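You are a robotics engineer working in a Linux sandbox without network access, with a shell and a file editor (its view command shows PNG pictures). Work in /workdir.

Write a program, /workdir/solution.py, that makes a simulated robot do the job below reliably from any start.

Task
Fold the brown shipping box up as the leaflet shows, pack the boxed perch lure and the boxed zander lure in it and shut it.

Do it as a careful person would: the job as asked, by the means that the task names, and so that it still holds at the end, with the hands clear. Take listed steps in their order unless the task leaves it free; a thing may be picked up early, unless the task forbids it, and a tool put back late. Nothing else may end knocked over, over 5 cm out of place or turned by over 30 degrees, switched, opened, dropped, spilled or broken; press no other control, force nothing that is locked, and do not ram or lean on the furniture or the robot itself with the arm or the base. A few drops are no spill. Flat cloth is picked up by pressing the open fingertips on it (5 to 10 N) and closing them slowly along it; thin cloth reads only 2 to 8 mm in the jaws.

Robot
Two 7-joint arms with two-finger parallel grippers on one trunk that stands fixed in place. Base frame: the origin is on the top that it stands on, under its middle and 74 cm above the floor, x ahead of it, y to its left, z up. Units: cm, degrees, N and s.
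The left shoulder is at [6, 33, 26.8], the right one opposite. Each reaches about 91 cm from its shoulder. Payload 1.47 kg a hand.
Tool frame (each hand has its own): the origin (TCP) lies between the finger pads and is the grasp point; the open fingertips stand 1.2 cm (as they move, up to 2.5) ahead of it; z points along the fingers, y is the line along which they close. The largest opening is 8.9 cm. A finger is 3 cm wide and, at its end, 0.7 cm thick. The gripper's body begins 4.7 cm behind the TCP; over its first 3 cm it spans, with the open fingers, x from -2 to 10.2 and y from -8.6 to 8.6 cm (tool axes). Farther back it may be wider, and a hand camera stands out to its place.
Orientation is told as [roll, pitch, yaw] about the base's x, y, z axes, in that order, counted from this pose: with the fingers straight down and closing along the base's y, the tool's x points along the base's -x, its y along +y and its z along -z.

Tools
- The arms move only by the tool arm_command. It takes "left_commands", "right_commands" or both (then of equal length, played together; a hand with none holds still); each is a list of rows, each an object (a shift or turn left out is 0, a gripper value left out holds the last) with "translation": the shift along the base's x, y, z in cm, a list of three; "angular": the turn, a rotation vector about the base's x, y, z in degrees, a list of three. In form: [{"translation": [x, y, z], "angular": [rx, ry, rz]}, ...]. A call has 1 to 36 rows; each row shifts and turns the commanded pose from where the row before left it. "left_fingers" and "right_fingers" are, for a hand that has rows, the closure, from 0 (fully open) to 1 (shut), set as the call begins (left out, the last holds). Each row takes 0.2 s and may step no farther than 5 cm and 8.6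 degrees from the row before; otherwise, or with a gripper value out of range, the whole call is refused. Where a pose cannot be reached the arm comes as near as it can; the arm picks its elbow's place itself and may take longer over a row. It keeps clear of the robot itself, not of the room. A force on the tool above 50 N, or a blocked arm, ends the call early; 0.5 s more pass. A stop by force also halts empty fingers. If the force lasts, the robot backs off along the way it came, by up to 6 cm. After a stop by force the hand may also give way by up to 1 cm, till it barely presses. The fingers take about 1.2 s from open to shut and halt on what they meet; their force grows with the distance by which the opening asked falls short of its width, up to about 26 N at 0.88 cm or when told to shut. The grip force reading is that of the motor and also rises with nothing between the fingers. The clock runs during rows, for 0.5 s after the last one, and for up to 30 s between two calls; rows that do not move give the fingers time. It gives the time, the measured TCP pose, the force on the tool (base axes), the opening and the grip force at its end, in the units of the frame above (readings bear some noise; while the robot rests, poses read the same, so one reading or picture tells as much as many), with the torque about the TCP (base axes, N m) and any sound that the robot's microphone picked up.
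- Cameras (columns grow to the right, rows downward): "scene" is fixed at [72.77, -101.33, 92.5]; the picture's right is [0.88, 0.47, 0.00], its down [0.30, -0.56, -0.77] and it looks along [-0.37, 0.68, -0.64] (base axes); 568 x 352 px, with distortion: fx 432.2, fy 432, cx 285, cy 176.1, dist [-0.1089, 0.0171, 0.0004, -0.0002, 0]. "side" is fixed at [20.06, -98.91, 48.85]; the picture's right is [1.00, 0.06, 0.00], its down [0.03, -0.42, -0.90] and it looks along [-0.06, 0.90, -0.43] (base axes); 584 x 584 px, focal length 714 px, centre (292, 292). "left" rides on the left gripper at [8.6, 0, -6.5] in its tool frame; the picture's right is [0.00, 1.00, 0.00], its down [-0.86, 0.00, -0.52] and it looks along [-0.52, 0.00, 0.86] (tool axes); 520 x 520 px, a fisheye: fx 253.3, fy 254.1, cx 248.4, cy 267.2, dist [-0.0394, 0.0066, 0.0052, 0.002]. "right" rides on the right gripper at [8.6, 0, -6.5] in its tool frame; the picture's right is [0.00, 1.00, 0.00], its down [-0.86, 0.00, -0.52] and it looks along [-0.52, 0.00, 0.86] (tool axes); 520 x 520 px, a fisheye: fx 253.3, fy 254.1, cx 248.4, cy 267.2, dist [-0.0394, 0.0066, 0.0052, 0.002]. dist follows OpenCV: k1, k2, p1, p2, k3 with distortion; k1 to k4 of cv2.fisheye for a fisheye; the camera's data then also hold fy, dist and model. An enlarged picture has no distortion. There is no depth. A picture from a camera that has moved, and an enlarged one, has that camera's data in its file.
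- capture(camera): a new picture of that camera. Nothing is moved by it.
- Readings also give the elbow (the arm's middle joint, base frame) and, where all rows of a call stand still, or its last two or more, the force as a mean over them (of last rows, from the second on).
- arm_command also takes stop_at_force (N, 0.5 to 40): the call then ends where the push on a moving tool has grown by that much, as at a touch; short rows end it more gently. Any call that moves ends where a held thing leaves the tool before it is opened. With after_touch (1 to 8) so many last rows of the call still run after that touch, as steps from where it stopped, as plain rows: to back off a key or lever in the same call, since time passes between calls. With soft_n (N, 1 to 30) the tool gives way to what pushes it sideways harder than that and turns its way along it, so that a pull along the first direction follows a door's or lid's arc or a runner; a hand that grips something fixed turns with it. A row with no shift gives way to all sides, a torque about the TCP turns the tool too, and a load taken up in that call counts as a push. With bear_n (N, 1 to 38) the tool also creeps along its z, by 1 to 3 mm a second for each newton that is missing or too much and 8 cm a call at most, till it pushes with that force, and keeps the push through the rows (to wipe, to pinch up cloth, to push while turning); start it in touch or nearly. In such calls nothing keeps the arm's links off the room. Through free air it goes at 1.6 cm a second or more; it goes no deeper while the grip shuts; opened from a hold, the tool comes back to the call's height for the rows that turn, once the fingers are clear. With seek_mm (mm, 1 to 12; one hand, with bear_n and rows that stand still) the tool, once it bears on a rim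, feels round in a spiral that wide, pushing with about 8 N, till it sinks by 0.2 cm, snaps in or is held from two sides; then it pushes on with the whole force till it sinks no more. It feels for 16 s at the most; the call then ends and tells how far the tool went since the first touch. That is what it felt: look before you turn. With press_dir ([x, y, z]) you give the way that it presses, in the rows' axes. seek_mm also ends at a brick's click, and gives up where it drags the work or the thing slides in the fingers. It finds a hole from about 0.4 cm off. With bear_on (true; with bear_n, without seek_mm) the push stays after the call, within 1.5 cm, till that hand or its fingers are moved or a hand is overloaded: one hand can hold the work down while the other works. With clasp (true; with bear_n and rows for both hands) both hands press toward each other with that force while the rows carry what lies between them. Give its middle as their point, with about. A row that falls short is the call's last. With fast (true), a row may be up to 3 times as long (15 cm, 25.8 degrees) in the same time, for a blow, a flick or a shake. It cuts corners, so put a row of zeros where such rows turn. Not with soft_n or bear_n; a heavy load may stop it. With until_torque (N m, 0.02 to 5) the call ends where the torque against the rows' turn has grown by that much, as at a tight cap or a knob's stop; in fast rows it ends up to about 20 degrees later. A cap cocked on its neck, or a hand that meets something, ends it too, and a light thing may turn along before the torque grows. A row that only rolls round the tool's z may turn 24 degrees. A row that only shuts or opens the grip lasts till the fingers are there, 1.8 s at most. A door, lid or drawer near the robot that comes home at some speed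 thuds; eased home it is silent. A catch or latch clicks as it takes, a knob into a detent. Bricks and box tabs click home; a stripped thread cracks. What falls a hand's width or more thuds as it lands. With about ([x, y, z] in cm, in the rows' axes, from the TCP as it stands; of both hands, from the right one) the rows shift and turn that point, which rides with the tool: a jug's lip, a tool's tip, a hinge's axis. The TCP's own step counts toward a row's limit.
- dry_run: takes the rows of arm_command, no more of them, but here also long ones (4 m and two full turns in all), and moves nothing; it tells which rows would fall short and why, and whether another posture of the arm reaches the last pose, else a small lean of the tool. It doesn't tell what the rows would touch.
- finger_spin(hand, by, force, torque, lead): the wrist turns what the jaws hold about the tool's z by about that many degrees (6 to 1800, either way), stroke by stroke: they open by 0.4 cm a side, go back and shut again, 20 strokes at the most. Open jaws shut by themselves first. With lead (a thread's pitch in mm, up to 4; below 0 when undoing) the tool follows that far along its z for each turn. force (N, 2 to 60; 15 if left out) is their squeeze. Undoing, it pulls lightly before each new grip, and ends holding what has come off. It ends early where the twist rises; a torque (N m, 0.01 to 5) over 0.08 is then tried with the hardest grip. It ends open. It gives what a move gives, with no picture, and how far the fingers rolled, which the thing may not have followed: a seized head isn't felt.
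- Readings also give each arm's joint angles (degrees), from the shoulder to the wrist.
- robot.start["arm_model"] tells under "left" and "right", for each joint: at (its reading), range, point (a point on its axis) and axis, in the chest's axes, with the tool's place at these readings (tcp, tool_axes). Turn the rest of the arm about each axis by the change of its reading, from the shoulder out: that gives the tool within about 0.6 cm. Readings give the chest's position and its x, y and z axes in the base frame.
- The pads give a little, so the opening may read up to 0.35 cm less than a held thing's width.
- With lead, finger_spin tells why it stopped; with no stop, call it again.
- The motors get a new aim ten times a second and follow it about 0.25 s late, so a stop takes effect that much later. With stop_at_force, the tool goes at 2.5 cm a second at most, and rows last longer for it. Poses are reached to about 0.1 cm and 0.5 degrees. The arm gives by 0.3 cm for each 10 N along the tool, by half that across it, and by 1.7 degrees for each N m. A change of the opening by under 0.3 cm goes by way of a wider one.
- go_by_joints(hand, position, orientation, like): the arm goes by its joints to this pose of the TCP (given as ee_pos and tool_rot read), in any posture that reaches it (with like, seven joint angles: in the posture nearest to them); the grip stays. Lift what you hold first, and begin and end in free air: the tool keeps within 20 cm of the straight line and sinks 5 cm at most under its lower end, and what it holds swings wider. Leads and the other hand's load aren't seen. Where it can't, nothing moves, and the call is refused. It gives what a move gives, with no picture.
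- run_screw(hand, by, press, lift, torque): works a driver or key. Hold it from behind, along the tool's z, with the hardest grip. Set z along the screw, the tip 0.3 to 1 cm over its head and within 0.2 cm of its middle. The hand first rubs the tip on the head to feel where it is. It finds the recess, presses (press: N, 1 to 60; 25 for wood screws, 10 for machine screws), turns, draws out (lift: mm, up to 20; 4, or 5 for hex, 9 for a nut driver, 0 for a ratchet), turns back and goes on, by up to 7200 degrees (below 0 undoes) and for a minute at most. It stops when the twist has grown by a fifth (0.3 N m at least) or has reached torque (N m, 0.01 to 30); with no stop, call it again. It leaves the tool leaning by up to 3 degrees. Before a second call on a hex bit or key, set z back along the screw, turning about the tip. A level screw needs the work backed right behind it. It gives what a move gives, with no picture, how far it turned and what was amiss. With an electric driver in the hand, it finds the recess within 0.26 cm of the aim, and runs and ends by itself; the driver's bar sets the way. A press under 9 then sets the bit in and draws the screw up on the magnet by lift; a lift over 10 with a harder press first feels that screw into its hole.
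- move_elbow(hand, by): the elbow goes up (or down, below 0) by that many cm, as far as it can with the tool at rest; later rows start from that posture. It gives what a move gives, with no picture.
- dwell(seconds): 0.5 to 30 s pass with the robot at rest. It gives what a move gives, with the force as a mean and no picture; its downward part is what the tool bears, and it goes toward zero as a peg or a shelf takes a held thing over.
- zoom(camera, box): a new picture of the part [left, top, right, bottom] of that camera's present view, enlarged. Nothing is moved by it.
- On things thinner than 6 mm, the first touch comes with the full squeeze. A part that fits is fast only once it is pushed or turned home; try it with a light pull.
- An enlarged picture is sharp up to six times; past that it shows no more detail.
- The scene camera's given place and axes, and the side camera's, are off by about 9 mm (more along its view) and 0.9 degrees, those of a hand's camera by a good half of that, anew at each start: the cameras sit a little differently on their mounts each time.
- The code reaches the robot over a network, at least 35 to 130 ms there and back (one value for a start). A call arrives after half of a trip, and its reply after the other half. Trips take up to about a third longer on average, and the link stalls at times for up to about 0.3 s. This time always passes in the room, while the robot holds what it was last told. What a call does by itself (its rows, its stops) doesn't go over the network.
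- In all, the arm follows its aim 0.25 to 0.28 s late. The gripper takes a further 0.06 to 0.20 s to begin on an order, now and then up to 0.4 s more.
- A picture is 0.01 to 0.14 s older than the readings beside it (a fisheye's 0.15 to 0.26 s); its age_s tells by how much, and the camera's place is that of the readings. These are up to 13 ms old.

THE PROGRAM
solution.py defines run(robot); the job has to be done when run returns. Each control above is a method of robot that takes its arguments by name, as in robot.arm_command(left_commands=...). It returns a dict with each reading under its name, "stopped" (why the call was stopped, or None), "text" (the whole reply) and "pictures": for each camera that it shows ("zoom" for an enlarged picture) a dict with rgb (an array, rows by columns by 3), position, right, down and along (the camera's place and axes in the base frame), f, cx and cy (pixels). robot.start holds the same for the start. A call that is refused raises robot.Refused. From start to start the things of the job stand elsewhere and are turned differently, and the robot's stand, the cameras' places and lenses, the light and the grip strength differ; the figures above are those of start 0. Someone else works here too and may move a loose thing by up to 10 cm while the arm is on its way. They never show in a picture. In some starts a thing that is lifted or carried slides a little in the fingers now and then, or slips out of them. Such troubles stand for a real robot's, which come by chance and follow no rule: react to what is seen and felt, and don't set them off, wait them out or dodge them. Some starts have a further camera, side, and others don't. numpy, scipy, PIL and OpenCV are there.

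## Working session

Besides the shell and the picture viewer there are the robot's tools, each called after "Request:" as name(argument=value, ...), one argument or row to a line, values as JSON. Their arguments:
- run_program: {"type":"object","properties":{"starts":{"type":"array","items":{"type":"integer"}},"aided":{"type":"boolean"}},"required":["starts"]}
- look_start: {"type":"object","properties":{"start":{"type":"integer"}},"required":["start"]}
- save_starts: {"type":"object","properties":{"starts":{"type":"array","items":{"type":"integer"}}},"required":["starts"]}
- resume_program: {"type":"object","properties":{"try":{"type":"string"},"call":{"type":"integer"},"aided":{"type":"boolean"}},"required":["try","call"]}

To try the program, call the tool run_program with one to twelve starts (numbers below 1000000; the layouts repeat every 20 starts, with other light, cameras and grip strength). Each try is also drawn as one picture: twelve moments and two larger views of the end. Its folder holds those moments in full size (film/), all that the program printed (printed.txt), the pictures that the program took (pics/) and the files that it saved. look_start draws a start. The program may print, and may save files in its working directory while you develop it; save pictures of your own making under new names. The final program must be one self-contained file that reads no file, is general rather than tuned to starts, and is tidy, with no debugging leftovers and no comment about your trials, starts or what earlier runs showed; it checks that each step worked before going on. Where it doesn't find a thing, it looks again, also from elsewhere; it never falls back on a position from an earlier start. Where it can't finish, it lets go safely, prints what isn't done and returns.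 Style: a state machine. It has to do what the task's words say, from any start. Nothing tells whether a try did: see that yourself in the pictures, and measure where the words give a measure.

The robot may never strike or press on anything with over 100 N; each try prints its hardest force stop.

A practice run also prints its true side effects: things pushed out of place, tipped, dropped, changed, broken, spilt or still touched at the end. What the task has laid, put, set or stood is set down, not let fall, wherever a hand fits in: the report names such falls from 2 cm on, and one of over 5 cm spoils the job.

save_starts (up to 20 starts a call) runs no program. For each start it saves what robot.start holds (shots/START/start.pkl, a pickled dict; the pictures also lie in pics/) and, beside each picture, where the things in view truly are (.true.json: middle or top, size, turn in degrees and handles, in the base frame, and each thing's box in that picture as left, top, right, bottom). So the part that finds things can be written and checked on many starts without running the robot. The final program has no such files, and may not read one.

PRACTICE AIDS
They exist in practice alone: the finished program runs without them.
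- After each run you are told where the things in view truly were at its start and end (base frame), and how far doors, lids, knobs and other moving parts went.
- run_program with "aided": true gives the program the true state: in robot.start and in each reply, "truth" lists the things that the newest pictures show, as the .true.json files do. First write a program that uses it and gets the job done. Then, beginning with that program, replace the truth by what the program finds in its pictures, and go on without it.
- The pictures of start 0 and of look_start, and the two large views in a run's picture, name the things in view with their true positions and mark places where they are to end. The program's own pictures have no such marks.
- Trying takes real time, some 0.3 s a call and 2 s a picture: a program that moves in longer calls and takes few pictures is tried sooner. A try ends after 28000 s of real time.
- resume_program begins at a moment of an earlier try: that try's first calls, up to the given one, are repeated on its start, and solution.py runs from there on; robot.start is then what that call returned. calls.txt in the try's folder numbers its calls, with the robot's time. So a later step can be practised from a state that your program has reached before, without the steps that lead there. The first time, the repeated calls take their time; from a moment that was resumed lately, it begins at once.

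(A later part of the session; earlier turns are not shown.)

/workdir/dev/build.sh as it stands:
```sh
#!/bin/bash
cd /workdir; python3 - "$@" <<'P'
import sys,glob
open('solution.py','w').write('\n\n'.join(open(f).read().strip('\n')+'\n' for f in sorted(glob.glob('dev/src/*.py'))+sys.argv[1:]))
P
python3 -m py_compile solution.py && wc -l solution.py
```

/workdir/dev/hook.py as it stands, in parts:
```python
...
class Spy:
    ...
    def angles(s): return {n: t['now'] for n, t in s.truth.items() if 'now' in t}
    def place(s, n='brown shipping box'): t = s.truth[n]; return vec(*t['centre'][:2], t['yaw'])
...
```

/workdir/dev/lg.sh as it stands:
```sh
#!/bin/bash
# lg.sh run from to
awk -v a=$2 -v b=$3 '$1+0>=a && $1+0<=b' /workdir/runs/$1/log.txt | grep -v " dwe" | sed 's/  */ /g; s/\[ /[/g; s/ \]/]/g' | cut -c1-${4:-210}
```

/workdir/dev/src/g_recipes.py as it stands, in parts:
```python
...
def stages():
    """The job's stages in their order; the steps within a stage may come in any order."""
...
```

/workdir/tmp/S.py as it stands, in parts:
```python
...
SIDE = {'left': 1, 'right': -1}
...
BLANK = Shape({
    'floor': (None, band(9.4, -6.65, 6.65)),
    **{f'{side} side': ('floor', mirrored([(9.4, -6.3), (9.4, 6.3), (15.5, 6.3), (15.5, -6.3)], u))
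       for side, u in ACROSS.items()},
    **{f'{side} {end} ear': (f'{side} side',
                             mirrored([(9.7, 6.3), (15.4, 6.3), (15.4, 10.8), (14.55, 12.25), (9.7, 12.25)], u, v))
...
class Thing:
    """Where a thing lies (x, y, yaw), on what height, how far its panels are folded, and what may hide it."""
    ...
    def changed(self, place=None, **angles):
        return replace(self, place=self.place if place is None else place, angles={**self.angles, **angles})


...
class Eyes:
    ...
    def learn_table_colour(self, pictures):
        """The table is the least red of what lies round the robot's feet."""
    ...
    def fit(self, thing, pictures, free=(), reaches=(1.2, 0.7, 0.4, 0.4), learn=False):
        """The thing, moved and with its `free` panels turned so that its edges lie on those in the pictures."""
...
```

```bash
cd /workdir; kill 10048 10052; cat dev/hook.py; echo -----; cat dev/xadj2.py; echo -----; cat dev/src/i_job.py; grep -n "def calibrate" -A40 dev/src/f_survey.py dev/src/e_sight.py | head -80
```

```text
import pickle, time, os
np.set_printoptions(precision=1, suppress=True, linewidth=200)
CHEAT = False
NAMES = {'lid flap': 'flap', 'right lid wing': 'right wing', 'left lid wing': 'left wing'}
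def short(n): return n if n in ('lid', 'flap') else ''.join(w[0] for w in n.split())
class Spy:
    def __init__(s, robot):
        s.r, s.start, s.Refused, s.truth, s.n, s.job, s.clock = robot, robot.start, robot.Refused, {}, 0, None, 0
        s.log = open('log.txt', 'w'); s.note(robot.start); s.last = robot.start; s.looks = 0; s.frame = np.eye(4)
    def note(s, r):
        s.clock = r.get('clock', s.clock)
        for t in r.get('truth') or []:
            n = t['name'].replace('brown shipping box ', ''); s.truth[NAMES.get(n, n)] = t
    def say(s, *a): print(f'{s.n:3d} {s.clock:5.0f}', *a, file=s.log, flush=True)
    def angles(s): return {n: t['now'] for n, t in s.truth.items() if 'now' in t}
    def place(s, n='brown shipping box'): t = s.truth[n]; return vec(*t['centre'][:2], t['yaw'])
    def __getattr__(s, tool):
        def call(**k):
            before = s.last
            try: r = getattr(s.r, tool)(**k)
            except s.Refused as e: s.n += 1; s.say(tool, 'REFUSED', e, *[f'{a}={np.round(v, 1).tolist()}' for a, v in k.items() if a in ('position', 'orientation', 'like')]); s.refused = k; raise
            s.n += 1; s.note(r)
            if tool in ('arm_command', 'go_by_joints', 'dwell'):
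                hs = [h for h in SIDE if h + '_commands' in k or k.get('hand') == h or tool == 'dwell']; out = ''
                frame = np.linalg.inv(s.frame); s.last = r
                for h in SIDE:
                    F = frame[:3, :3] @ vec(*r[h + '_force']); pose = shift(vec(*r[h + '_ee_pos']))
                    pose[:3, :3] = Rotation.from_euler('xyz', r[h + '_tool_rot'], degrees=True).as_matrix(); o = float(np.clip(r[h + '_opening'], 0, 8.9))
                    tip = position(frame @ backed(pose @ FINGERS_DOWN, -tip_ahead(o)))
                    if h in hs and tool != 'dwell' or length(F) > 2.5: out += f' {h[0]}{"*" * (h in hs)} tip{tip} F{F} o{o:.1f}'
                    if tool == 'arm_command' and h in hs:
                        q0, q1 = vec(*before[h + '_joint angles']), vec(*r[h + '_joint angles']); way = [tool_pose(h, q0)]
                        for row in k[h + '_commands']: way.append(moved(way[-1], vec(*row['translation']), vec(*row.get('angular', [0, 0, 0]))))
                        if r['stopped']: way = [way[0], tool_pose(h, q1)]
                        dev = np.abs(follow(h, q0[None], way[::3] + way[-1:])[0, -1] - q1).max()
                        if dev > 6: out += f' DEV{dev:.0f} q{np.round(q1).astype(int)} mutual{ball_gaps(arm_balls(h, q0), arm_balls(OTHER[h], vec(*r[OTHER[h] + "_joint angles"])), slice(0, 12)).min():.1f}'
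                    if tool == 'go_by_joints' and h in hs: out += f' q{np.round(r[h + "_joint angles"]).astype(int)} dq{np.abs(vec(*r[h + "_joint angles"]) - k["like"]).max():.0f}'
                extra = [l for l in r['text'].split('\n') if not l.startswith(('left_', 'right_', 'chest', 'clock', 'truth')) and len(l) < 400 and l.strip()]
                s.say(tool[:3], *[f'{a}={k[a]}' for a in ('stop_at_force', 'bear_n') if a in k], out, r.get('heard') or '', *[e[:150] for e in extra[:4] if 'allow a turn' not in e] * (bool(r['stopped']) and 'as was asked' not in r['stopped'] or 'reach' in r['text']), '(touch)' * ('as was asked' in str(r['stopped'])))
            if tool == 'dry_run' and 'fall short' in r['text']: s.say('dry_run', r['text'][:500])
            return r
        return call
def watched(robot):
    spy = Spy(robot); job = spy.job = Job(spy); look, measure, prepare, find = job.eyes.look, job.eyes.measure, job.prepare, job.eyes.find
    def state():
        lures = ' '.join(f'{n[0]}{np.round(spy.truth[k]["centre"], 1).tolist()}{spy.truth[k]["yaw"]:.0f}' for n in ('perch', 'zander') if (k := f'boxed {n} lure') in spy.truth and job.step and job.step.lure)
        return f'{spy.place()} ' + ' '.join(f'{short(n)}={a:.0f}' for n, a in sorted(spy.angles().items()) if abs(a) > 1.5) + ' ' + lures if 'brown shipping box' in spy.truth else ''
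    def my_look(*cameras):
        P = look(*cameras); spy.looks += 1
        shots = [(p.hand, {k: (cv2.imencode('.png', np.asarray(v))[1] if k == 'rgb' else v) for k, v in p.shot.items()}) for p in P]
        pickle.dump(dict(shots=shots, reading={k: v for k, v in job.hands.reading.items() if k != 'pictures'}, truth=dict(spy.truth), errors=dict(job.eyes.errors), colour=job.eyes.table_colour,
                         box=job.box and (job.box.place, dict(job.box.angles)), step=job.step and job.step.name, call=spy.n, carrier=job.carrier), open(f'look{spy.looks:03d}.pkl', 'wb'))
        spy.say(f'look{spy.looks}', state()); return P
    def my_measure(thing, P, states):
        got, lead = measure(thing, P, states); true = spy.angles(); off = max(abs(got.angles[n] - true.get(n, got.angles[n])) for n in states[0])
        line = 'measure ' + ' '.join(f'{short(n)} {got.angles[n]:.0f}/{true.get(n, np.nan):.0f}' for n in states[0]) + f' lead {lead:.0f}' + ' OFF' * bool(off > 8); spy.say(line)
        if off > 8: print('   ', line)
        return got, lead
    def my_find(thing, P):
        got = find(thing, P); n = 'brown shipping box' if thing.shape is BLANK else f'boxed {thing.name} lure'
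        if n not in spy.truth: spy.say('find', thing.name, got and got.place, 'no truth'); return got
        true = replace(thing, place=spy.place(n), level=0 if thing.shape is BLANK else spy.truth[n]['centre'][2] - 1)
        if got is None: spy.say('LOST', thing.name, 'true quality %.2f %d' % job.eyes.quality(true, P)); bad = True
        else:
            e = wrap(got.place - true.place); e[2] = e[2] if thing.shape is BLANK else (e[2] + 90) % 180 - 90; bad = length(e[:2]) > .6 or abs(e[2]) > 3
            spy.say('track', thing.name, 'moved', wrap(got.place - thing.place), 'error', e, f'{got.level - true.level:.1f}', 'quality %.2f %d' % job.eyes.quality(got, P), 'BIG' * bool(length(e[:2]) > .4 or abs(e[2]) > 1.6))
        if CHEAT and bad and thing.shape is CARD:
            spy.say('CHEATED'); true.place[2] = thing.place[2] + (true.place[2] - thing.place[2] + 90) % 180 - 90; return true
        return got
    def my_prepare(plan, thing):
        if plan:
            f = getattr(plan.recipe, 'func', plan.recipe).__name__
            rank = [i for i, r in enumerate(job.step.recipes) if r is plan.recipe] if job.step else ''
            line = f'PLAY {f} {job.step.name if job.step else ""} {rank} {plan.hands[0]} {"".join("!" if j[5] < 0 else "." for j in plan.joints)} at {thing.place} score {plan.score:.1f} cpu {time.process_time():.0f}'
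            spy.say(line); spy.frame = thing.pose
        return prepare(plan, thing)
    job.eyes.look, job.eyes.measure, job.prepare, job.eyes.find = my_look, my_measure, my_prepare, my_find
    if spy.clock > 5:
        search = job.eyes.search
        for c in ('left', 'right', 'scene'): job.hands.call('capture', camera=c)
        job.withdraw()
        def my_search(thing, *a): return search(thing.changed(**spy.angles()) if thing.shape is BLANK and job.box is None else thing, *a)
        job.eyes.search = my_search; job.hands.heard = 'click' * (spy.angles().get('wall top', 0) > 79)
        job.packed = {n for n in ('perch', 'zander') if f'boxed {n} lure' in spy.truth and length(spy.place(f'boxed {n} lure')[:2] - spy.place()[:2]) < 6}
    global print
    plain = print
    def print(*a, **k):
        if 'file' in k: return plain(*a, **k)
        if not str(a[0]).startswith('Done'): plain(spy.n, str(a[0])[:130], *a[1:])
        if str(a[0]).startswith(('Setback', 'Not', 'Cannot', 'The')): spy.say(*a)
    return spy, job
LIMIT = 8
def ADJUST(job): pass
def run(robot):
    spy, job = watched(robot); count = job.count; ADJUST(job)
    def limited(what, limit):
        if job.tries['recover'] + len(job.planner.failed) >= LIMIT: raise Stuck('dev limit')
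        count(what, limit)
    job.count = limited
    try: job.run(); job.eyes.look()
    except Exception:
        import traceback; spy.say(traceback.format_exc()); print('CRASH', traceback.format_exc()[-500:])
-----
def ADJUST(job): job.stages = job.stages[:4]
-----
# ---------------------------------------------------------------- the job

class Crew(Rehearsal):
    """Plays a recipe with the robot's hands."""

    def __init__(self, job, plan, thing):
        super().__init__(thing)
        self.job, self.hands = job, job.hands
        self.hand = dict(zip((WORKER, HELPER), plan.hands))
        self.asked = None

    def begin(self, *poses, **openings):
        self.move({role: [pose] for role, pose in zip(self.hand, poses)}, step=1.5)

    def move(self, ways, opening=None, **options):
        self.asked = next(iter(ways.values()))[-1]
        return self.hands.move({self.hand[role]: self.thing.pose @ np.array(way) for role, way in ways.items()},
                               opening={self.hand[role]: width for role, width in (opening or {}).items()}, **options)

    def hold(self, pose, force):
        super().hold(pose, force)
        self.job.confirm(self.thing, self.hand[WORKER])

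    def land(self, role, pose, force):
        """Comes down lightly before it bears: a hard push that begins in the air would overshoot."""
        self.move({role: [backed(pose, -0.6)]}, step=0.15, stop_at_force=2)
        self.bear(role, 6, rest=3)
        self.bear(role, force, rest=7, bear_on=True)
        if self.hands.force(self.hand[role])[2] < force / 2:
            raise Setback('the finger found nothing to bear on')

    def bear(self, role, force, **options):
        hand = self.hand[role]
        self.hands.move({hand: [self.hands.aim[hand]]}, bear_n=force, press_dir=[0, 0, -1], **options)

    def pinch(self, pose, thinnest, thickest):
        """Card gives way slowly, so jaws that stand too wide are given time."""
        super().pinch(pose, thinnest, thickest)
        for _ in range(8):
            if self.hands.opening(self.hand[WORKER]) > thickest:
                self.wait(1.5)
        if not thinnest < self.hands.opening(self.hand[WORKER]) < thickest:
            raise Setback('the jaws did not close on what they should')

    def press(self, pose, force):
        """Keeps a steady push up for as long as a crease needs to give way."""
        super().press(pose, force)
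        for push, rest in ((force, 30), (force, 30), (5, 6)):
            self.bear(WORKER, push, rest=rest)

    def let_up(self, pose, distance=12):
        self.bear(HELPER, 5, rest=4)
        super().let_up(pose, distance)

    def wait(self, seconds):
        self.hands.wait(seconds)

    def push(self, direction):
        return self.hands.force(self.hand[WORKER]) @ self.thing.pose[:3, :3] @ direction

    def shortfall(self):
        return position(np.linalg.inv(self.thing.pose) @ self.hands.aim[self.hand[WORKER]]) - position(self.asked)


TABLE = Thing('table', BOARD, np.zeros(3))

# Where the left hand looks from, and the right one opposite: (fingertips, side of the camera, lean).
SURVEY = [((33, 19, 29), (1, 0, 0), 0), ((30, 15, 29), (-0.9, -0.44, 0), -28),
          ((32, 14, 35), (0.9, 0.44, 0), 12), ((35, 25, 34), (1, 0, 0), -10)]


class Job:
    """The state machine: each state is a method that returns the next one."""

    def __init__(self, robot):
        self.hands = Hands(robot)
        self.room = Room(self.hands)
        self.eyes = Eyes(self.hands)
        self.planner = Planner(self.hands, self.room)
        self.stages, self.step, self.plan = stages(), None, None
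        self.box, self.board, self.arrived = None, None, False
        self.lures, self.packed = {}, set()
        self.seen, self.carrier, self.grip, self.spot, self.postures = False, None, None, None, {}
        self.tries, self.looks, self.searches = Counter(), 0, 0

    def run(self):
        state = self.survey
        while state:
            try:
                self.room.enter(self.box)
                state = state()
            except Setback as setback:
                print(f'Setback: {setback}.')
                self.planner.shunned += [(hand, self.postures[hand]) for hand in setback.hands]
                self.room.walls -= 2 * isinstance(setback, Bump)
                state = self.recover
            except Stuck as reason:
                print(f'Cannot go on: {reason}.')
                state = self.finish

    def count(self, what, limit):
        self.tries[what] += 1
        if self.tries[what] > limit:
            raise Stuck(f'too many tries to {what}')

    def is_done(self, step):
        if step.lure:
            return step.lure in self.packed
        return step.sound in self.hands.heard and all(low <= self.box.angles.get(panel, 0) <= high
                                                      for panel, (low, high) in step.limits.items())

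    def left_to_do(self):
        stages = [[step for step in stage if not (self.box and self.is_done(step))] for stage in self.stages]
        return [stage for stage in stages if stage]

    # ------------------------------------------------------------ states

    def survey(self):
        """Finds the blank, the board, the leaflet and the table's edge, looking from more places at each try."""
        self.count('survey the table', 8)
        pictures = []
        for point, out, lean in SURVEY[:1 + self.tries['survey the table']]:
            left, right = (finger(vec(*point) * (1, side, 1), unit(vec(*out) * (1, side, 1)), lean) for side in (1, -1))
            self.approach(self.planner.cast([partial(stand_by, pose=left, helper=right)], TABLE, ['left']))
            pictures += self.eyes.look()
        box = self.eyes.calibrate(pictures)
        board = box and self.eyes.best(self.eyes.search(Thing('box', BOARD), pictures, ~box.footprint(1)), pictures, 0)
        if not board:
            raise Setback('the blank and the board were not both found')
        self.box, self.board = box, board
        for name in ('perch', 'zander'):
            guess = Thing(name, CARD, board.place, BOARD_TOP)
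            self.lures[name] = self.eyes.find(guess, pictures) or guess
        chart(self.room, self.eyes, pictures, self.box, self.board)
        self.planner.lay_grid(self.box.place[2])
        return self.choose

    def choose(self):
        """Picks the next step that can be done with the box where it is."""
        stages = self.left_to_do()
        if not stages:
            return self.finish
        self.step = stages[0][0]
        if self.carrier:
            self.plan = self.carrying(self.step.recipes, self.box) if self.grip == GRIPS[0] else None
            return self.put if self.plan else self.set_aside
        if self.step.lure and not self.seen:
            return self.find_lure
        if self.step.lure and self.planner.straight_pick(self.step, self.lures[self.step.lure], self.box):
            return self.pick
        # A flat blank can only be shifted. Where that does not help, a wing is creased early, to turn the blank by.
< truncated lines 257-323 >
...ed(last, pictures) else self.eyes.find(last, pictures)
        if lure is None and guess:
            lure = self.eyes.best(self.eyes.search_card(last.changed(guess.place), pictures), pictures)
        if lure is None:
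            return self.find_lure
        lure.level = BOARD_TOP if BOARD.covers(0, apply(np.linalg.inv(self.board.pose), position(lure.pose)[None]))[0] else 0.35
        self.lures[lure.name] = lure
        inside = lure.share_inside() > 0.95
        self.room.low = signed_distance(self.board.footprint() | lure.footprint(1) & ~inside)
        if inside:
            self.packed.add(lure.name)
            self.report(self.step)
            self.searches = 0
            return self.choose
        picks = {hand: self.planner.cast(either_way(pick_case, grip=GRIPS[0]), lure, [hand], ROOMY) for hand in SIDE}
        self.step.hands, self.seen = [hand for hand in SIDE if picks[hand]] or SIDE, True
        return self.choose

    def pick(self):
        """Picks the lure up, if need be with a grip that serves only to bring it into better reach."""
        self.count(self.step.name, 10)
        lure = self.lures[self.step.lure]
        lure.behind = self.box
        plan, self.spot = self.planner.straight_pick(self.step, lure, self.box), None
        if plan is None:
            plan, self.spot = self.planner.awkward_pick(self.step, lure, self.box)
        if plan is None:
            self.planner.failed += [(self.step.name, self.box.place, 9)] * 2
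            return self.choose
        crew = self.prepare(plan, lure)
        self.carrier, self.grip = plan.hands[0], plan.recipe.keywords['grip']
        plan.recipe(crew)
        return self.choose

    def put(self):
        """Looks how far the lure has slid in the fingers, and sets it down in the box."""
        crew = self.prepare(self.plan, self.box)
        held = self.held()
        seen = self.eyes.fit(held, self.eyes.look(self.carrier), reaches=(2.5, 1.5, 0.7, 0.4))
        slid = (position(seen.pose) - position(held.pose)) @ self.box.pose[:3, 0]
        if abs(slid) > 2.8:
            return self.set_aside
        self.plan.recipe(crew, slid=np.clip(slid, -1.2, 1.2))
        self.let_go()
        return self.check_lure

    def set_aside(self, anywhere=False):
        """Sets the lure down on the table, at a spot from where it can go straight into the box."""
        lure = self.lures[self.step.lure]
        for spot in filter(None, [self.spot, *self.planner.free_spots(lure, self.box)[:150:2], lure]):
            plan = self.carrying(either_way(put_case, grip=self.grip), spot)
            if plan and (anywhere or spot is lure or self.planner.straight_pick(self.step, spot, self.box)):
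                self.approach(plan)
                plan.recipe(Crew(self, plan, spot))
                self.let_go()
                return self.check_lure
        raise Stuck(f'there is no place to set the {lure.name} lure down')

    def recover(self):
        """Lifts the hands, notes whether a lure is still held and looks at the box anew."""
        self.count('recover', 30)
        self.hands.wait(0.5)
        if self.carrier and abs(self.hands.opening(self.carrier) - CASE[1]) > 0.4:
            self.let_go()
        self.seen = False
        self.withdraw()
        return self.examine if self.box else self.survey

    def finish(self):
        try:
            if self.carrier:
                self.step = self.left_to_do()[0][0]
                self.set_aside(anywhere=True)
            self.withdraw()
        except (Setback, Stuck) as setback:
            print(f'The hands could not be cleared: {setback}.')
        left = [step.name for stage in self.left_to_do() for step in stage]
        print(f'Not done: {"; ".join(left)}.' if left else 'The box is folded, packed and shut.')

    # ------------------------------------------------------------ what the states share

    def report(self, step):
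        print(f'{"Done" if self.is_done(step) else "Not done yet"}: {step.name}.')
        if self.is_done(step):
            self.planner.shunned.clear()
        else:
            self.planner.failed.append((step.name, self.box.place, 4))

    def carrying(self, recipes, thing):
        return self.planner.cast(recipes, thing, [self.carrier], loaded={self.carrier: [self.hands.joints(self.carrier)]})

    def held(self):
        """The lure where it would be if it sat in the fingers as gripped."""
        pose = self.hands.pose(self.carrier) @ np.linalg.inv(case_grip(1, self.grip))
        yaw = math.degrees(math.atan2(pose[1, 0], pose[0, 0]))
        return Thing(self.left_to_do()[0][0].lure, CARD, vec(*pose[:2, 3], yaw), pose[2, 3])

    def let_go(self):
        """Notes that the lure has left the hand, under which it is to be looked for."""
        lure = self.held()
        self.lures[lure.name] = replace(lure, level=0.35)
        self.carrier, self.seen, self.searches = None, False, 0

    def withdraw(self):
        """Lifts the hands, last the one that holds the box down."""
        for hand in sorted(SIDE, key=lambda hand: self.hands.force(hand)[2]):
            pose = self.hands.aim[hand] = self.hands.pose(hand)
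            if hand != self.carrier and 0.15 < self.hands.opening(hand) < CASE[1] + 0.4:
                self.hands.open({hand: self.hands.opening(hand) + 2})
            for _ in range(8 * (pose[2, 3] < 16)):
                with suppress(OutOfReach):
                    self.hands.move({hand: [shift((17 - pose[2, 3]) * Z) @ pose]}, step=1.2)
                    break

    def view(self, thing):
        """Brings a hand's camera over a thing, each time from another side; tells whether it could."""
        self.tries['views'] += 1
        workers = [hand for hand in SIDE if hand != self.carrier]
        for offsets, turned in itertools.product(((2, -5), (9, -13)), (0, 45, -45, 90)):
            outs = [turn(Z, 70 * self.tries['views'] + turned + side)[:3, 0] for side in (0, 180)]
            recipes = [partial(stand_by, pose=finger(offset * out + 20 * Z, out)) for offset in offsets for out in outs]
            plan = self.planner.cast(recipes, thing, workers, 0.5)
            if plan:
                self.approach(plan)
                return True
        return False

    def confirm(self, thing, *cameras):
        """Takes a last look before a thing is touched."""
        pictures = self.eyes.look(*cameras)
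        if cameras and self.eyes.quality(thing, pictures)[1] < 30:
            return
        found = self.eyes.find(thing, pictures)
        if found is None or length((found.place - thing.place)[:2]) > 20:
            raise Setback(f'the {thing.name} is not to be seen')
        change = wrap(found.place - thing.place)
        distance = length(change * (1, 1, 0.3))
        thing.place = thing.place + change * (0.6 if distance < 0.6 else 1)
        if distance > 2:
            raise Setback(f'the {thing.name} has moved')

    def prepare(self, plan, thing):
        """Brings the hands to where a plan begins, checks that it can be played and gives the crew to play it."""
        self.approach(plan)
        self.hands.check_reach(dict(zip(plan.hands, plan.ways)))
        self.confirm(thing)
        return Crew(self, plan, thing)

    def approach(self, plan):
        """Takes both hands to where a plan begins, one after the other, parking them first if they are in each other's way."""
        if plan is None:
            raise Setback('the arms cannot reach there')
        self.postures = dict(zip(plan.hands, plan.joints))
        widths = {hand: width for hand, width in zip(plan.hands, plan.openings) if hand != self.carrier}
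        balked = [hand for hand, _ in self.planner.shunned[-1:]]
        goals = sorted(zip(plan.hands, plan.joints, plan.poses), key=lambda goal: goal[0] in balked)
        parks = [(hand, joints, None) for hand in SIDE if hand != self.carrier for joints in self.planner.parking(hand)[::2]]
        detours = [[]] + [[park] for park in parks] + [[a, b] for a, b in itertools.permutations(parks, 2) if a[0] != b[0]]
        way = cache(lambda hand, *joints: self.way(hand, *np.array(joints)))
        for detour, order in itertools.product(detours, (goals, goals[::-1])):
            at, legs = {hand: self.hands.joints(hand) for hand in SIDE}, []
            for n, (hand, joints, pose) in enumerate(detour + order):
                if np.abs(joints - at[hand]).max() < 1.5:
                    continue
                other_balls = arm_balls(OTHER[hand], at[OTHER[hand]])
                if n <= len(detour) and mutual_room(arm_balls(hand, joints), other_balls, False) < 0:
                    break
                waypoints = way(hand, *map(tuple, (at[hand], joints, at[OTHER[hand]])))
                if waypoints is None:
                    break
                legs.append((hand, waypoints, pose))
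                at[hand] = joints
            else:
                self.hands.open({hand: min(width, self.hands.opening(hand)) for hand, width in widths.items()})
                for leg in legs:
                    travel(self.hands, *leg)
                return self.hands.open(widths)
        raise NoWay(plan.hands)

    def way(self, hand, start, goal, other_joints):
        """Joint waypoints for an arm, or None. A lure is carried as low as can be."""
        for ceiling in (15, 20, 26) if hand == self.carrier else ():
            waypoints = route(start, goal, partial(self.clearance, hand, other_joints, ceiling),
                              partial(levelled, hand, ceiling - 2))
            if waypoints:
                return waypoints
        return route(start, goal, partial(self.clearance, hand, other_joints, None))

    def clearance(self, hand, other_joints, ceiling, joints):
        """How clear an arm on its way is of the room, the table, the other arm and the box.

        Under a `ceiling` the hand also has to stay level and over the table.
        """
        room, balls = self.planner.arm_room(hand, joints)
        tool = tool_pose(hand, joints)
        small = jaw_balls(tool, self.hands.opening(hand))
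        if hand == self.carrier:
            case = apply(tool @ np.linalg.inv(case_grip(1, self.grip)), block((-6, -2, 2, 6), (-1, 1), [1]))
            small = np.concatenate([small, case], -2)
        low = np.concatenate([balls[..., WRIST_AND_HAND, :], small], -2)
        gaps = np.minimum(low[..., 2] - 3.5, self.room.to_box(low) - 2) - np.r_[RADIUS[WRIST_AND_HAND], [2] * small.shape[-2]]
        rooms = [room, gaps.min(-1), self.room.distance(small).min(-1) - 2,
                 mutual_room(balls, arm_balls(OTHER[hand], other_joints), False) - 1.5]
        if ceiling:
            rooms += [ceiling - tool[..., 2, 3], 20 * (-0.93 - tool[..., 2, 2] - self.grip[1] / 250),
                      -3 - on_map(self.room.off_table, position(tool))]
        return np.stack(rooms, -1)


def run(robot):
    Job(robot).run()
dev/src/e_sight.py:310:    def calibrate(self, pictures):
dev/src/e_sight.py-311-        """Finds the flat blank and, by its outline, how the cameras sit; None if it is not to be seen."""
dev/src/e_sight.py-312-        self.errors, self.certainty = dict.fromkeys(SIDE, np.zeros(6)), np.eye(12) / 0.4 ** 2
dev/src/e_sight.py-313-        self.learn_table_colour(pictures)
dev/src/e_sight.py-314-        blank = self.best(self.search(Thing('box', BLANK), pictures), pictures, -0.3)
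dev/src/e_sight.py-315-        return blank and self.best([self.fit(blank, pictures, reaches=(1.2, 0.7, 0.4, 0.4, 0.3), learn=True)], pictures)
dev/src/e_sight.py-316-
dev/src/e_sight.py-317-    def search(self, thing, pictures, allowed=True):
dev/src/e_sight.py-318-        """The blank or the board at the few places on the `allowed` map cells where the pictures show most of its colour."""
dev/src/e_sight.py-319-        width = int(np.ptp(np.concatenate(thing.shape.outlines)[:, 0])) + 4
dev/src/e_sight.py-320-        points = thing.shape.surface(thing.angles, 3 if thing.shape is BLANK else 1.2)[0]
dev/src/e_sight.py-321-        if thing.shape is BOARD:
dev/src/e_sight.py-322-            points = points[~BOARD.covers(0, points, -2)]
dev/src/e_sight.py-323-        heights, levels = np.unique(np.round(points[:, 2] / 1.5) * 1.5, return_inverse=True)
dev/src/e_sight.py-324-        evidence = np.array([self.evidence(thing.name, pictures, height) for height in heights])
dev/src/e_sight.py-325-        evidence = (evidence - ndimage.grey_opening(evidence, (1, width, width))) * allowed
dev/src/e_sight.py-326-        places = best_places(MAP, range(0, 360 if thing.shape is BLANK else 180, 6), points, levels, lambda yaw: evidence)
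dev/src/e_sight.py-327-        return [self.fit(thing.changed(place), pictures, reaches=(2, 1.2, 0.7, 0.4)) for place in places]
dev/src/e_sight.py-328-
dev/src/e_sight.py-329-    def search_card(self, card, pictures):
dev/src/e_sight.py-330-        """A card at the few places near its last one where its colour rises most over the surroundings, all along its edges."""
dev/src/e_sight.py-331-        steps, rise = np.arange(-27, 27, 0.25), 0
dev/src/e_sight.py-332-        grid = position(card.pose) + block(steps, steps, [CARD.height]).reshape(len(steps), -1, 3)
dev/src/e_sight.py-333-        for picture in pictures:
dev/src/e_sight.py-334-            values, shown = picture.at(picture.tint(card.name, 1), grid)
dev/src/e_sight.py-335-            near = ndimage.maximum_filter(picture.at(picture.tint(card.name), grid)[0], 4) > -0.05
dev/src/e_sight.py-336-            rise += np.stack(np.gradient(values), -1) * (ndimage.binary_erosion(shown) & near)[..., None]
dev/src/e_sight.py-337-        points, _, edges = CARD.spaced(CARD.outlines[0], 0.8, 0.5)
dev/src/e_sight.py-338-        places = best_places(grid, range(0, 180, 3), points, edges, lambda yaw: [
dev/src/e_sight.py-339-            ndimage.maximum_filter(np.clip(rise @ way[:2] * 20, -1, 1), 2) for way in apply(turn(Z, yaw), CARD.inward[0])], 12)
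dev/src/e_sight.py-340-        places = [place + 180 * Z * round((card.place[2] - place[2]) / 180) for place in places]
dev/src/e_sight.py-341-        cards = [self.fit(card.changed(place), pictures, reaches=(0.5, 0.4, 0.4)) for place in places]
dev/src/e_sight.py-342-        return [card for card in cards if self.credible(card, pictures)]
dev/src/e_sight.py-343-
dev/src/e_sight.py-344-    def credible(self, card, pictures):
dev/src/e_sight.py-345-        """Whether a card shows a good outline and its own colour, and does not run through a wall of the box."""
dev/src/e_sight.py-346-        quality, count = self.quality(card, pictures)
dev/src/e_sight.py-347-        tints = np.concatenate([picture.face(picture.tint(card.name), card) for picture in pictures])
dev/src/e_sight.py-348-        coloured = (tints > -0.04).sum() > 0.2 * len(tints)
dev/src/e_sight.py-349-        return quality > 0.52 and count > 30 and coloured and not 0.05 < card.share_inside() < 0.95
```

```bash
cd /workdir; cat > dev/xadj3.py <<'E'
def ADJUST(job):
    job.stages = job.stages[:4]
    spy = job.hands.robot
    def calibrate(pictures):
        e = job.eyes
        e.errors, e.certainty = dict.fromkeys(SIDE, np.zeros(6)), np.eye(12) / 0.4 ** 2
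        e.learn_table_colour(pictures)
        box = Thing('box', BLANK, spy.place()).changed(**spy.angles())
        return e.fit(box, pictures, reaches=(1.2, 0.7, 0.4, 0.4, 0.3), learn=True)
    job.eyes.calibrate = calibrate
E
dev/build.sh dev/hook.py dev/xadj3.py; sed -n '/def choose/,/def check_lure/p' dev/src/i_job.py | head -120; grep -n "def stages" -B40 -A30 dev/src/g_recipes.py | head -130
```

```text
2350 solution.py
    def choose(self):
        """Picks the next step that can be done with the box where it is."""
        stages = self.left_to_do()
        if not stages:
            return self.finish
        self.step = stages[0][0]
        if self.carrier:
            self.plan = self.carrying(self.step.recipes, self.box) if self.grip == GRIPS[0] else None
            return self.put if self.plan else self.set_aside
        if self.step.lure and not self.seen:
            return self.find_lure
        if self.step.lure and self.planner.straight_pick(self.step, self.lures[self.step.lure], self.box):
            return self.pick
        # A flat blank can only be shifted. Where that does not help, a wing is creased early, to turn the blank by.
        agendas = [stages] + [[[wing_step(side, u)]] for side, u in ACROSS.items() if not handles(self.box)]
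        for agenda, needed in itertools.product(agendas, (0.4 if self.arrived else ROOMY, 0)):
            options = [(self.planner.plan(step, self.box, needed), step) for step in agenda[0]]
            self.plan, self.step = max(options, key=lambda option: option[0].score if option[0] else -np.inf)
            if self.plan:
                self.arrived = False
                return self.pick if self.step.lure else self.fold
            relocation = self.planner.relocation(agenda, self.box, ROOMY * bool(needed))
            if relocation:
                return partial(self.relocate, *relocation)
        raise Stuck('there is no place for the box where the arms can do the next step')

    def relocate(self, plan, place, last):
        self.count('move the box', 30)
        self.step = None
        plan.recipe(self.prepare(plan, self.box))
        self.box.place, self.arrived = place, last
        return self.examine

    def fold(self):
        self.count(self.step.name, 7)
        self.plan.recipe(self.prepare(self.plan, self.box))
        self.box.angles.update(self.step.leaves)
        if self.step.fallback and self.step.sound not in self.hands.heard:
            self.stages = [[step.fallback if step is self.step else step for step in stage] for stage in self.stages]
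        return self.examine

    def examine(self):
        """Finds the box again and measures the panels of the step just tried."""
        pictures = self.eyes.look()
        box, states = self.eyes.find(self.box, pictures), self.step and self.step.states
        if box is None and states:
            box = self.eyes.find(self.eyes.measure(self.box, pictures, states)[0], pictures)
        if box is None:
            return self.look_again
        self.box = box
        if states:
            self.box, lead = self.eyes.measure(box, pictures, states)
            if self.looks < 2 and lead < (3 if self.is_done(self.step) else 8):
                self.box = box
                return self.look_again
            self.report(self.step)
        self.step, self.looks = None, 0
        return self.choose

    def look_again(self):
        self.looks += 1
        if self.looks > 8:
            raise Stuck('the box is nowhere to be seen')
        self.view(self.box)
        return self.examine

    def find_lure(self):
        """Looks where the lure was last and, in between, in the box, on the board and all over the table."""
        lure = self.lures[self.step.lure]
        self.count(f'find the {lure.name} lure', 45)
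        grid = block((8, 32, 56), range(-60, 61, 24), [0])
        grid = sorted(grid[on_map(self.room.off_table, grid) < 3], key=lambda place: length((place - lure.place)[:2]))
        places = [lure.place, self.box.place, *grid[:2], self.board.place, *grid[2:]]
        guess = lure.changed(places[self.searches // 2 % len(places)]) if self.searches % 2 else lure
        self.searches += 1
        return partial(self.check_lure, guess) if self.view(guess) else self.find_lure

    def check_lure(self, guess=None):
350-
351-def lock_step(firmly=False):
352-    recipes = [partial(lock_front, u=2.5 * u, way=way, holder=holder, firmly=firmly)
353-               for u in (1, -1) for way in ((u,) if firmly else (1, -1))
354-               for holder in (holding(-u, 4.6, -u * X, 22 * Y), holding(-3 * u, 3, Y, vec(-6 * u, 10, 0)))]
355-    limits = {'front wall': (80, 100), 'inner wall': (70, 125)}
356-    return Step('lock the front wall' + ' firmly' * firmly, recipes, LOCKED, limits, STRIP_STATES, 'click',
357-                fallback=None if firmly else lock_step(firmly=True))
358-
359-
360-def wing_step(side, u):
361-    panel = f'{side} wing'
362-    recipes = sideways_creases(u, 20, panel=panel, hinge=vec(8.97 * u, 20.85, 0), width=5.28, top=162, force=26)
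363-    return Step(f'crease the {panel}', recipes, {panel: 92}, {panel: (80, 115)}, swept(panel))
364-
365-
366-def flap_step():
367-    recipes = [partial(crease, panel='flap', hinge=vec(-2 * u, 25.05, 0), out=Y, width=5.25, top=138, force=30,
368-                       holder=holder, tilt=0)
369-               for u in (1, -1) for holder in (holding(0.5 * u, 16.5, u * X, -18 * Y), holding(0, 16.5, -Y, -22 * Y))]
370-    return Step('crease the flap', recipes, {'flap': 77}, {'flap': (60, 115)}, swept('flap'))
371-
372-
373-def back_step():
374-    recipes = [partial(raise_back, u=u, holder=holder) for u in (1, -1)
375-               for holder in (holding(-3 * u, -2, -Y, vec(-6 * u, -6, 0)), holding(-3 * u, -2.3, Y, -12 * Y))]
376-    return Step('raise the back wall', recipes, {'back wall': 39}, {'back wall': (28, 110)}, swept('back wall', step=3))
377-
378-
379-def pack_step(lure, **place):
380-    return Step(f'pack the {lure} lure', either_way(put_case, **place), lure=lure)
381-
382-
383-def shut_step():
384-    leaves = {'back wall': 89, 'lid': 91, 'flap': 88}
385-    states = [{'back wall': wall, 'lid': lid, 'flap': 80} for wall in range(34, 95, 5) for lid in range(0, 85, 6)]
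386-    return Step('shut the lid', [partial(shut_lid, tilt=tilt) for tilt in (0, 20, -20)], leaves,
387-                {'lid': (84, 100), 'back wall': (80, 98)}, [leaves, *states])
388-
389-
390:def stages():
391-    """The job's stages in their order; the steps within a stage may come in any order."""
392-    return [[side_step(side, u) for side, u in ACROSS.items()],
393-            [ear_step(side, end) for side in ACROSS for end in ALONG],
394-            [roll_step()],
395-            [lock_step()],
396-            [*(wing_step(side, u) for side, u in ACROSS.items()), flap_step()],
397-            [back_step()],
398-            [pack_step('perch', edge=-0.4, lean=20, ahead=-0.6)],
399-            [pack_step('zander', edge=5.5, lean=15, ahead=0.4)],
400-            [shut_step()]]
```

Request:
resume_program(
  try="071_start1000",
  call=299,
  aided=true,
)

```text
start 1000: the program ran to its end; ended at 824 s after 120 calls; force stops 0; side effects: none; picture: runs/084_start1000/film.png
truly, at the start (base frame, cm): brown shipping box middle [17.8, -16.6, 0.2], turned 180.0 degrees; boxed perch lure middle [24.7, 21.2, 1.9], turned 1.0 degrees; brown shipping box inside top [17.8, -16.7, 0.3], turned 180.0 degrees; boxed zander lure middle [24.5, 29.8, 1.9], turned 1.0 degrees; brown shipping box left side middle [30.2, -16.6, 0.2], turned to -0.0 degrees (shut 90.0, open 0.0); brown shipping box left front ear middle [30.3, -7.3, 0.2], turned to -0.0 degrees (shut 90.0, open 0.0); order board middle [24.6, 29.0, 0.6], turned 1.0 degrees; brown shipping box left back ear middle [30.2, -25.9, 0.2], turned to 0.0 degrees (shut 90.0, open 0.0); boxed roach lure middle [24.4, 38.4, 1.9], turned 1.0 degrees; brown shipping box front wall middle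 [17.8, -6.8, 0.2], turned to -0.0 degrees (shut 90.0, open 0.0); brown shipping box left lid wing middle [28.9, -35.8, 0.2], turned to 0.0 degrees (shut 90.0, open 0.0); brown shipping box wall top middle [17.8, -3.5, 0.2], turned to 0.0 degrees (shut 90.0, open 0.0); brown shipping box inner wall middle [17.8, -0.1, 0.2], turned to 0.0 degrees (shut 90.0, open 0.0); brown shipping box back wall middle [17.8, -26.3, 0.2], turned to -0.0 degrees (shut 90.0, open 0.0); brown shipping box lid middle [17.7, -35.5, 0.2], turned to -0.0 degrees (shut 90.0, open 0.0)
truly, at the end (base frame, cm): brown shipping box middle [33.6, -18.0, 0.2], turned 0.0 degrees; boxed perch lure middle [24.7, 21.2, 1.9], turned 1.0 degrees; brown shipping box inside top [33.6, -17.8, 0.3], turned 0.0 degrees; boxed zander lure middle [24.5, 29.8, 1.9], turned 1.0 degrees; brown shipping box wall top middle [33.5, -24.4, 6.3], turned to 80.9 degrees (shut 90.0, open 0.0); brown shipping box inner wall middle [33.5, -24.0, 3.4], turned to 98.4 degrees (shut 90.0, open 0.0); brown shipping box front wall middle [33.5, -24.7, 3.2], turned to 89.6 degrees (shut 90.0, open 0.0); brown shipping box left front ear middle [27.0, -24.3, 3.3], turned to 89.6 degrees (shut 90.0, open 0.0); brown shipping box right back ear middle [40.1, -11.5, 3.3], turned to 85.1 degrees (shut 90.0, open 0.0); brown shipping box left back ear middle [27.1, -11.5, 3.3], turned to 87.3 degrees (shut 90.0, open 0.0); brown shipping box left side middle [24.1, -18.0, 3.2], turned to 88.8 degrees (shut 90.0, open 0.0); brown shipping box right front ear middle [40.0, -24.4, 3.3], turned to 89.6 degrees (shut 90.0, open 0.0); brown shipping box back wall middle [33.6, -8.3, 0.2], turned to -0.0 degrees (shut 90.0, open 0.0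); brown shipping box lid middle [33.7, 0.9, 0.2], turned to 0.0 degrees (shut 90.0, open 0.0); brown shipping box right side middle [43.0, -18.1, 3.2], turned to 88.8 degrees (shut 90.0, open 0.0); brown shipping box left lid wing middle [22.5, 1.3, 0.2], turned to 0.8 degrees (shut 90.0, open 0.0)
truly, parts that move: brown shipping box left side turns from 90 (shut) to 0 (open) degrees: -0 at the start, -0 to 89.3 on the way, 88.8 at the end; brown shipping box left front ear turns from 90 (shut) to 0 (open) degrees: -0 at the start, -0 to 92.8 on the way, 89.6 at the end; brown shipping box left back ear turns from 90 (shut) to 0 (open) degrees: 0 at the start, 0 to 87.7 on the way, 87.3 at the end; brown shipping box front wall turns from 90 (shut) to 0 (open) degrees: -0 at the start, -0 to 90.5 on the way, 89.6 at the end; brown shipping box left lid wing turns from 90 (shut) to 0 (open) degrees: 0 at the start, 0 to 0.9 on the way, 0.8 at the end; brown shipping box wall top turns from 90 (shut) to 0 (open) degrees: 0 at the start, 0 to 91.6 on the way, 80.9 at the end; brown shipping box inner wall turns from 90 (shut) to 0 (open) degrees: 0 at the start, 0 to 114 on the way, 98.4 at the end; brown shipping box back wall turns from 90 (shut) to 0 (open) degrees: -0 at the start, -0.8 to 1.4 on the way, -0 at the end
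50     measure fw 43/47 wt 48/38 iw 59/66 lead 5 OFF
57     measure fw 42/47 wt 48/38 iw 59/66 lead 13 OFF
57 Not done yet: lock the front wall.
117 The box is folded, packed and shut.
```

```bash
cd /workdir; dev/lg.sh 084_start1000 55 120 2>/dev/null | cut -c1-150 | grep -E "PLAY|look|click|measure|bear|Not|Setback" | head -40; dev/build.sh; cp solution.py tmp/bak/final085.py; grep -c "Spy\|truth" solution.py
```

```text
 57 704 look6 [33.6 -26.3 9.] fw=47 iw=66 lbe=87 lfe=87 ls=85 rbe=85 rfe=88 rs=86 wt=38 
 57 704 measure fw 42/47 wt 48/38 iw 59/66 lead 13 OFF
 57 704 Not done yet: lock the front wall.
 57 704 PLAY slide_box right .. at [33.7 -26.3 9.1] score 9.4 cpu 14
 64 716 look7 [33.6 -26.3 9.] fw=47 iw=66 lbe=87 lfe=87 ls=85 rbe=85 rfe=88 rs=86 wt=38 
 73 731 look8 [32.9 -18.1 0.] fw=47 iw=66 lbe=87 lfe=86 ls=85 rbe=85 rfe=88 rs=86 wt=38 
 73 731 PLAY lock_front lock the front wall firmly [2] right !. at [32.9 -18. 359.6] score 2.4 cpu 15
 82 744 look9 [32.9 -18.1 0.] fw=47 iw=66 lbe=87 lfe=86 ls=85 rbe=85 rfe=88 rs=86 wt=38 
 86 754 arm bear_n=6 l* tip[1.1 4.6 0.4] F[0.2 1.3 5.8] o0.0 
 87 756 arm bear_n=22 l* tip[1.1 4.5 0.3] F[-4.3 6.7 22.1] o0.0 
 89 757 look10 [33. -18.2 0.] fw=47 iw=66 lbe=87 lfe=86 ls=85 rbe=85 rfe=88 rs=86 wt=38 
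 95 782 arm bear_n=34 l tip[1.3 4. 0.3] F[-1.6 -1.6 21.4] o0.0 r* tip[-3.3 -6.3 1.6] F[-6.1 4.2 33.7] o4.5 
 96 789 arm bear_n=34 l tip[1.4 4. 0.3] F[-1.7 -0.9 21.6] o0.0 r* tip[-3.3 -6.2 1.6] F[-5.3 1.9 34.4] o4.5 
 97 791 arm bear_n=5 l tip[1.3 4. 0.3] F[-1.5 -1.1 22.3] o0.0 r* tip[-3.5 -6.3 2.] F[1.7 2.2 6.4] o4.5 
103 802 arm bear_n=5 l* tip[1.4 4.6 0.4] F[2.9 -0.7 5.5] o0.0 r tip[-2.6 -6.4 0.5] F[-2.6 -1.2 0.8] o0.9 
111 816 arm r* tip[-2.4 -6.3 6.4] F[-3.7 -0.1 17.9] o0.0 click, click 
115 819 look11 [33.6 -18. 0.] fw=90 iw=98 lbe=87 lfe=90 ls=89 rbe=85 rfe=90 rs=89 wt=81 
115 819 measure fw 87/90 wt 82/81 iw 98/98 lead 13
120 824 look12 [33.6 -18. 0.] fw=90 iw=98 lbe=87 lfe=90 ls=89 rbe=85 rfe=90 rs=89 wt=81 
2234 solution.py
0
```

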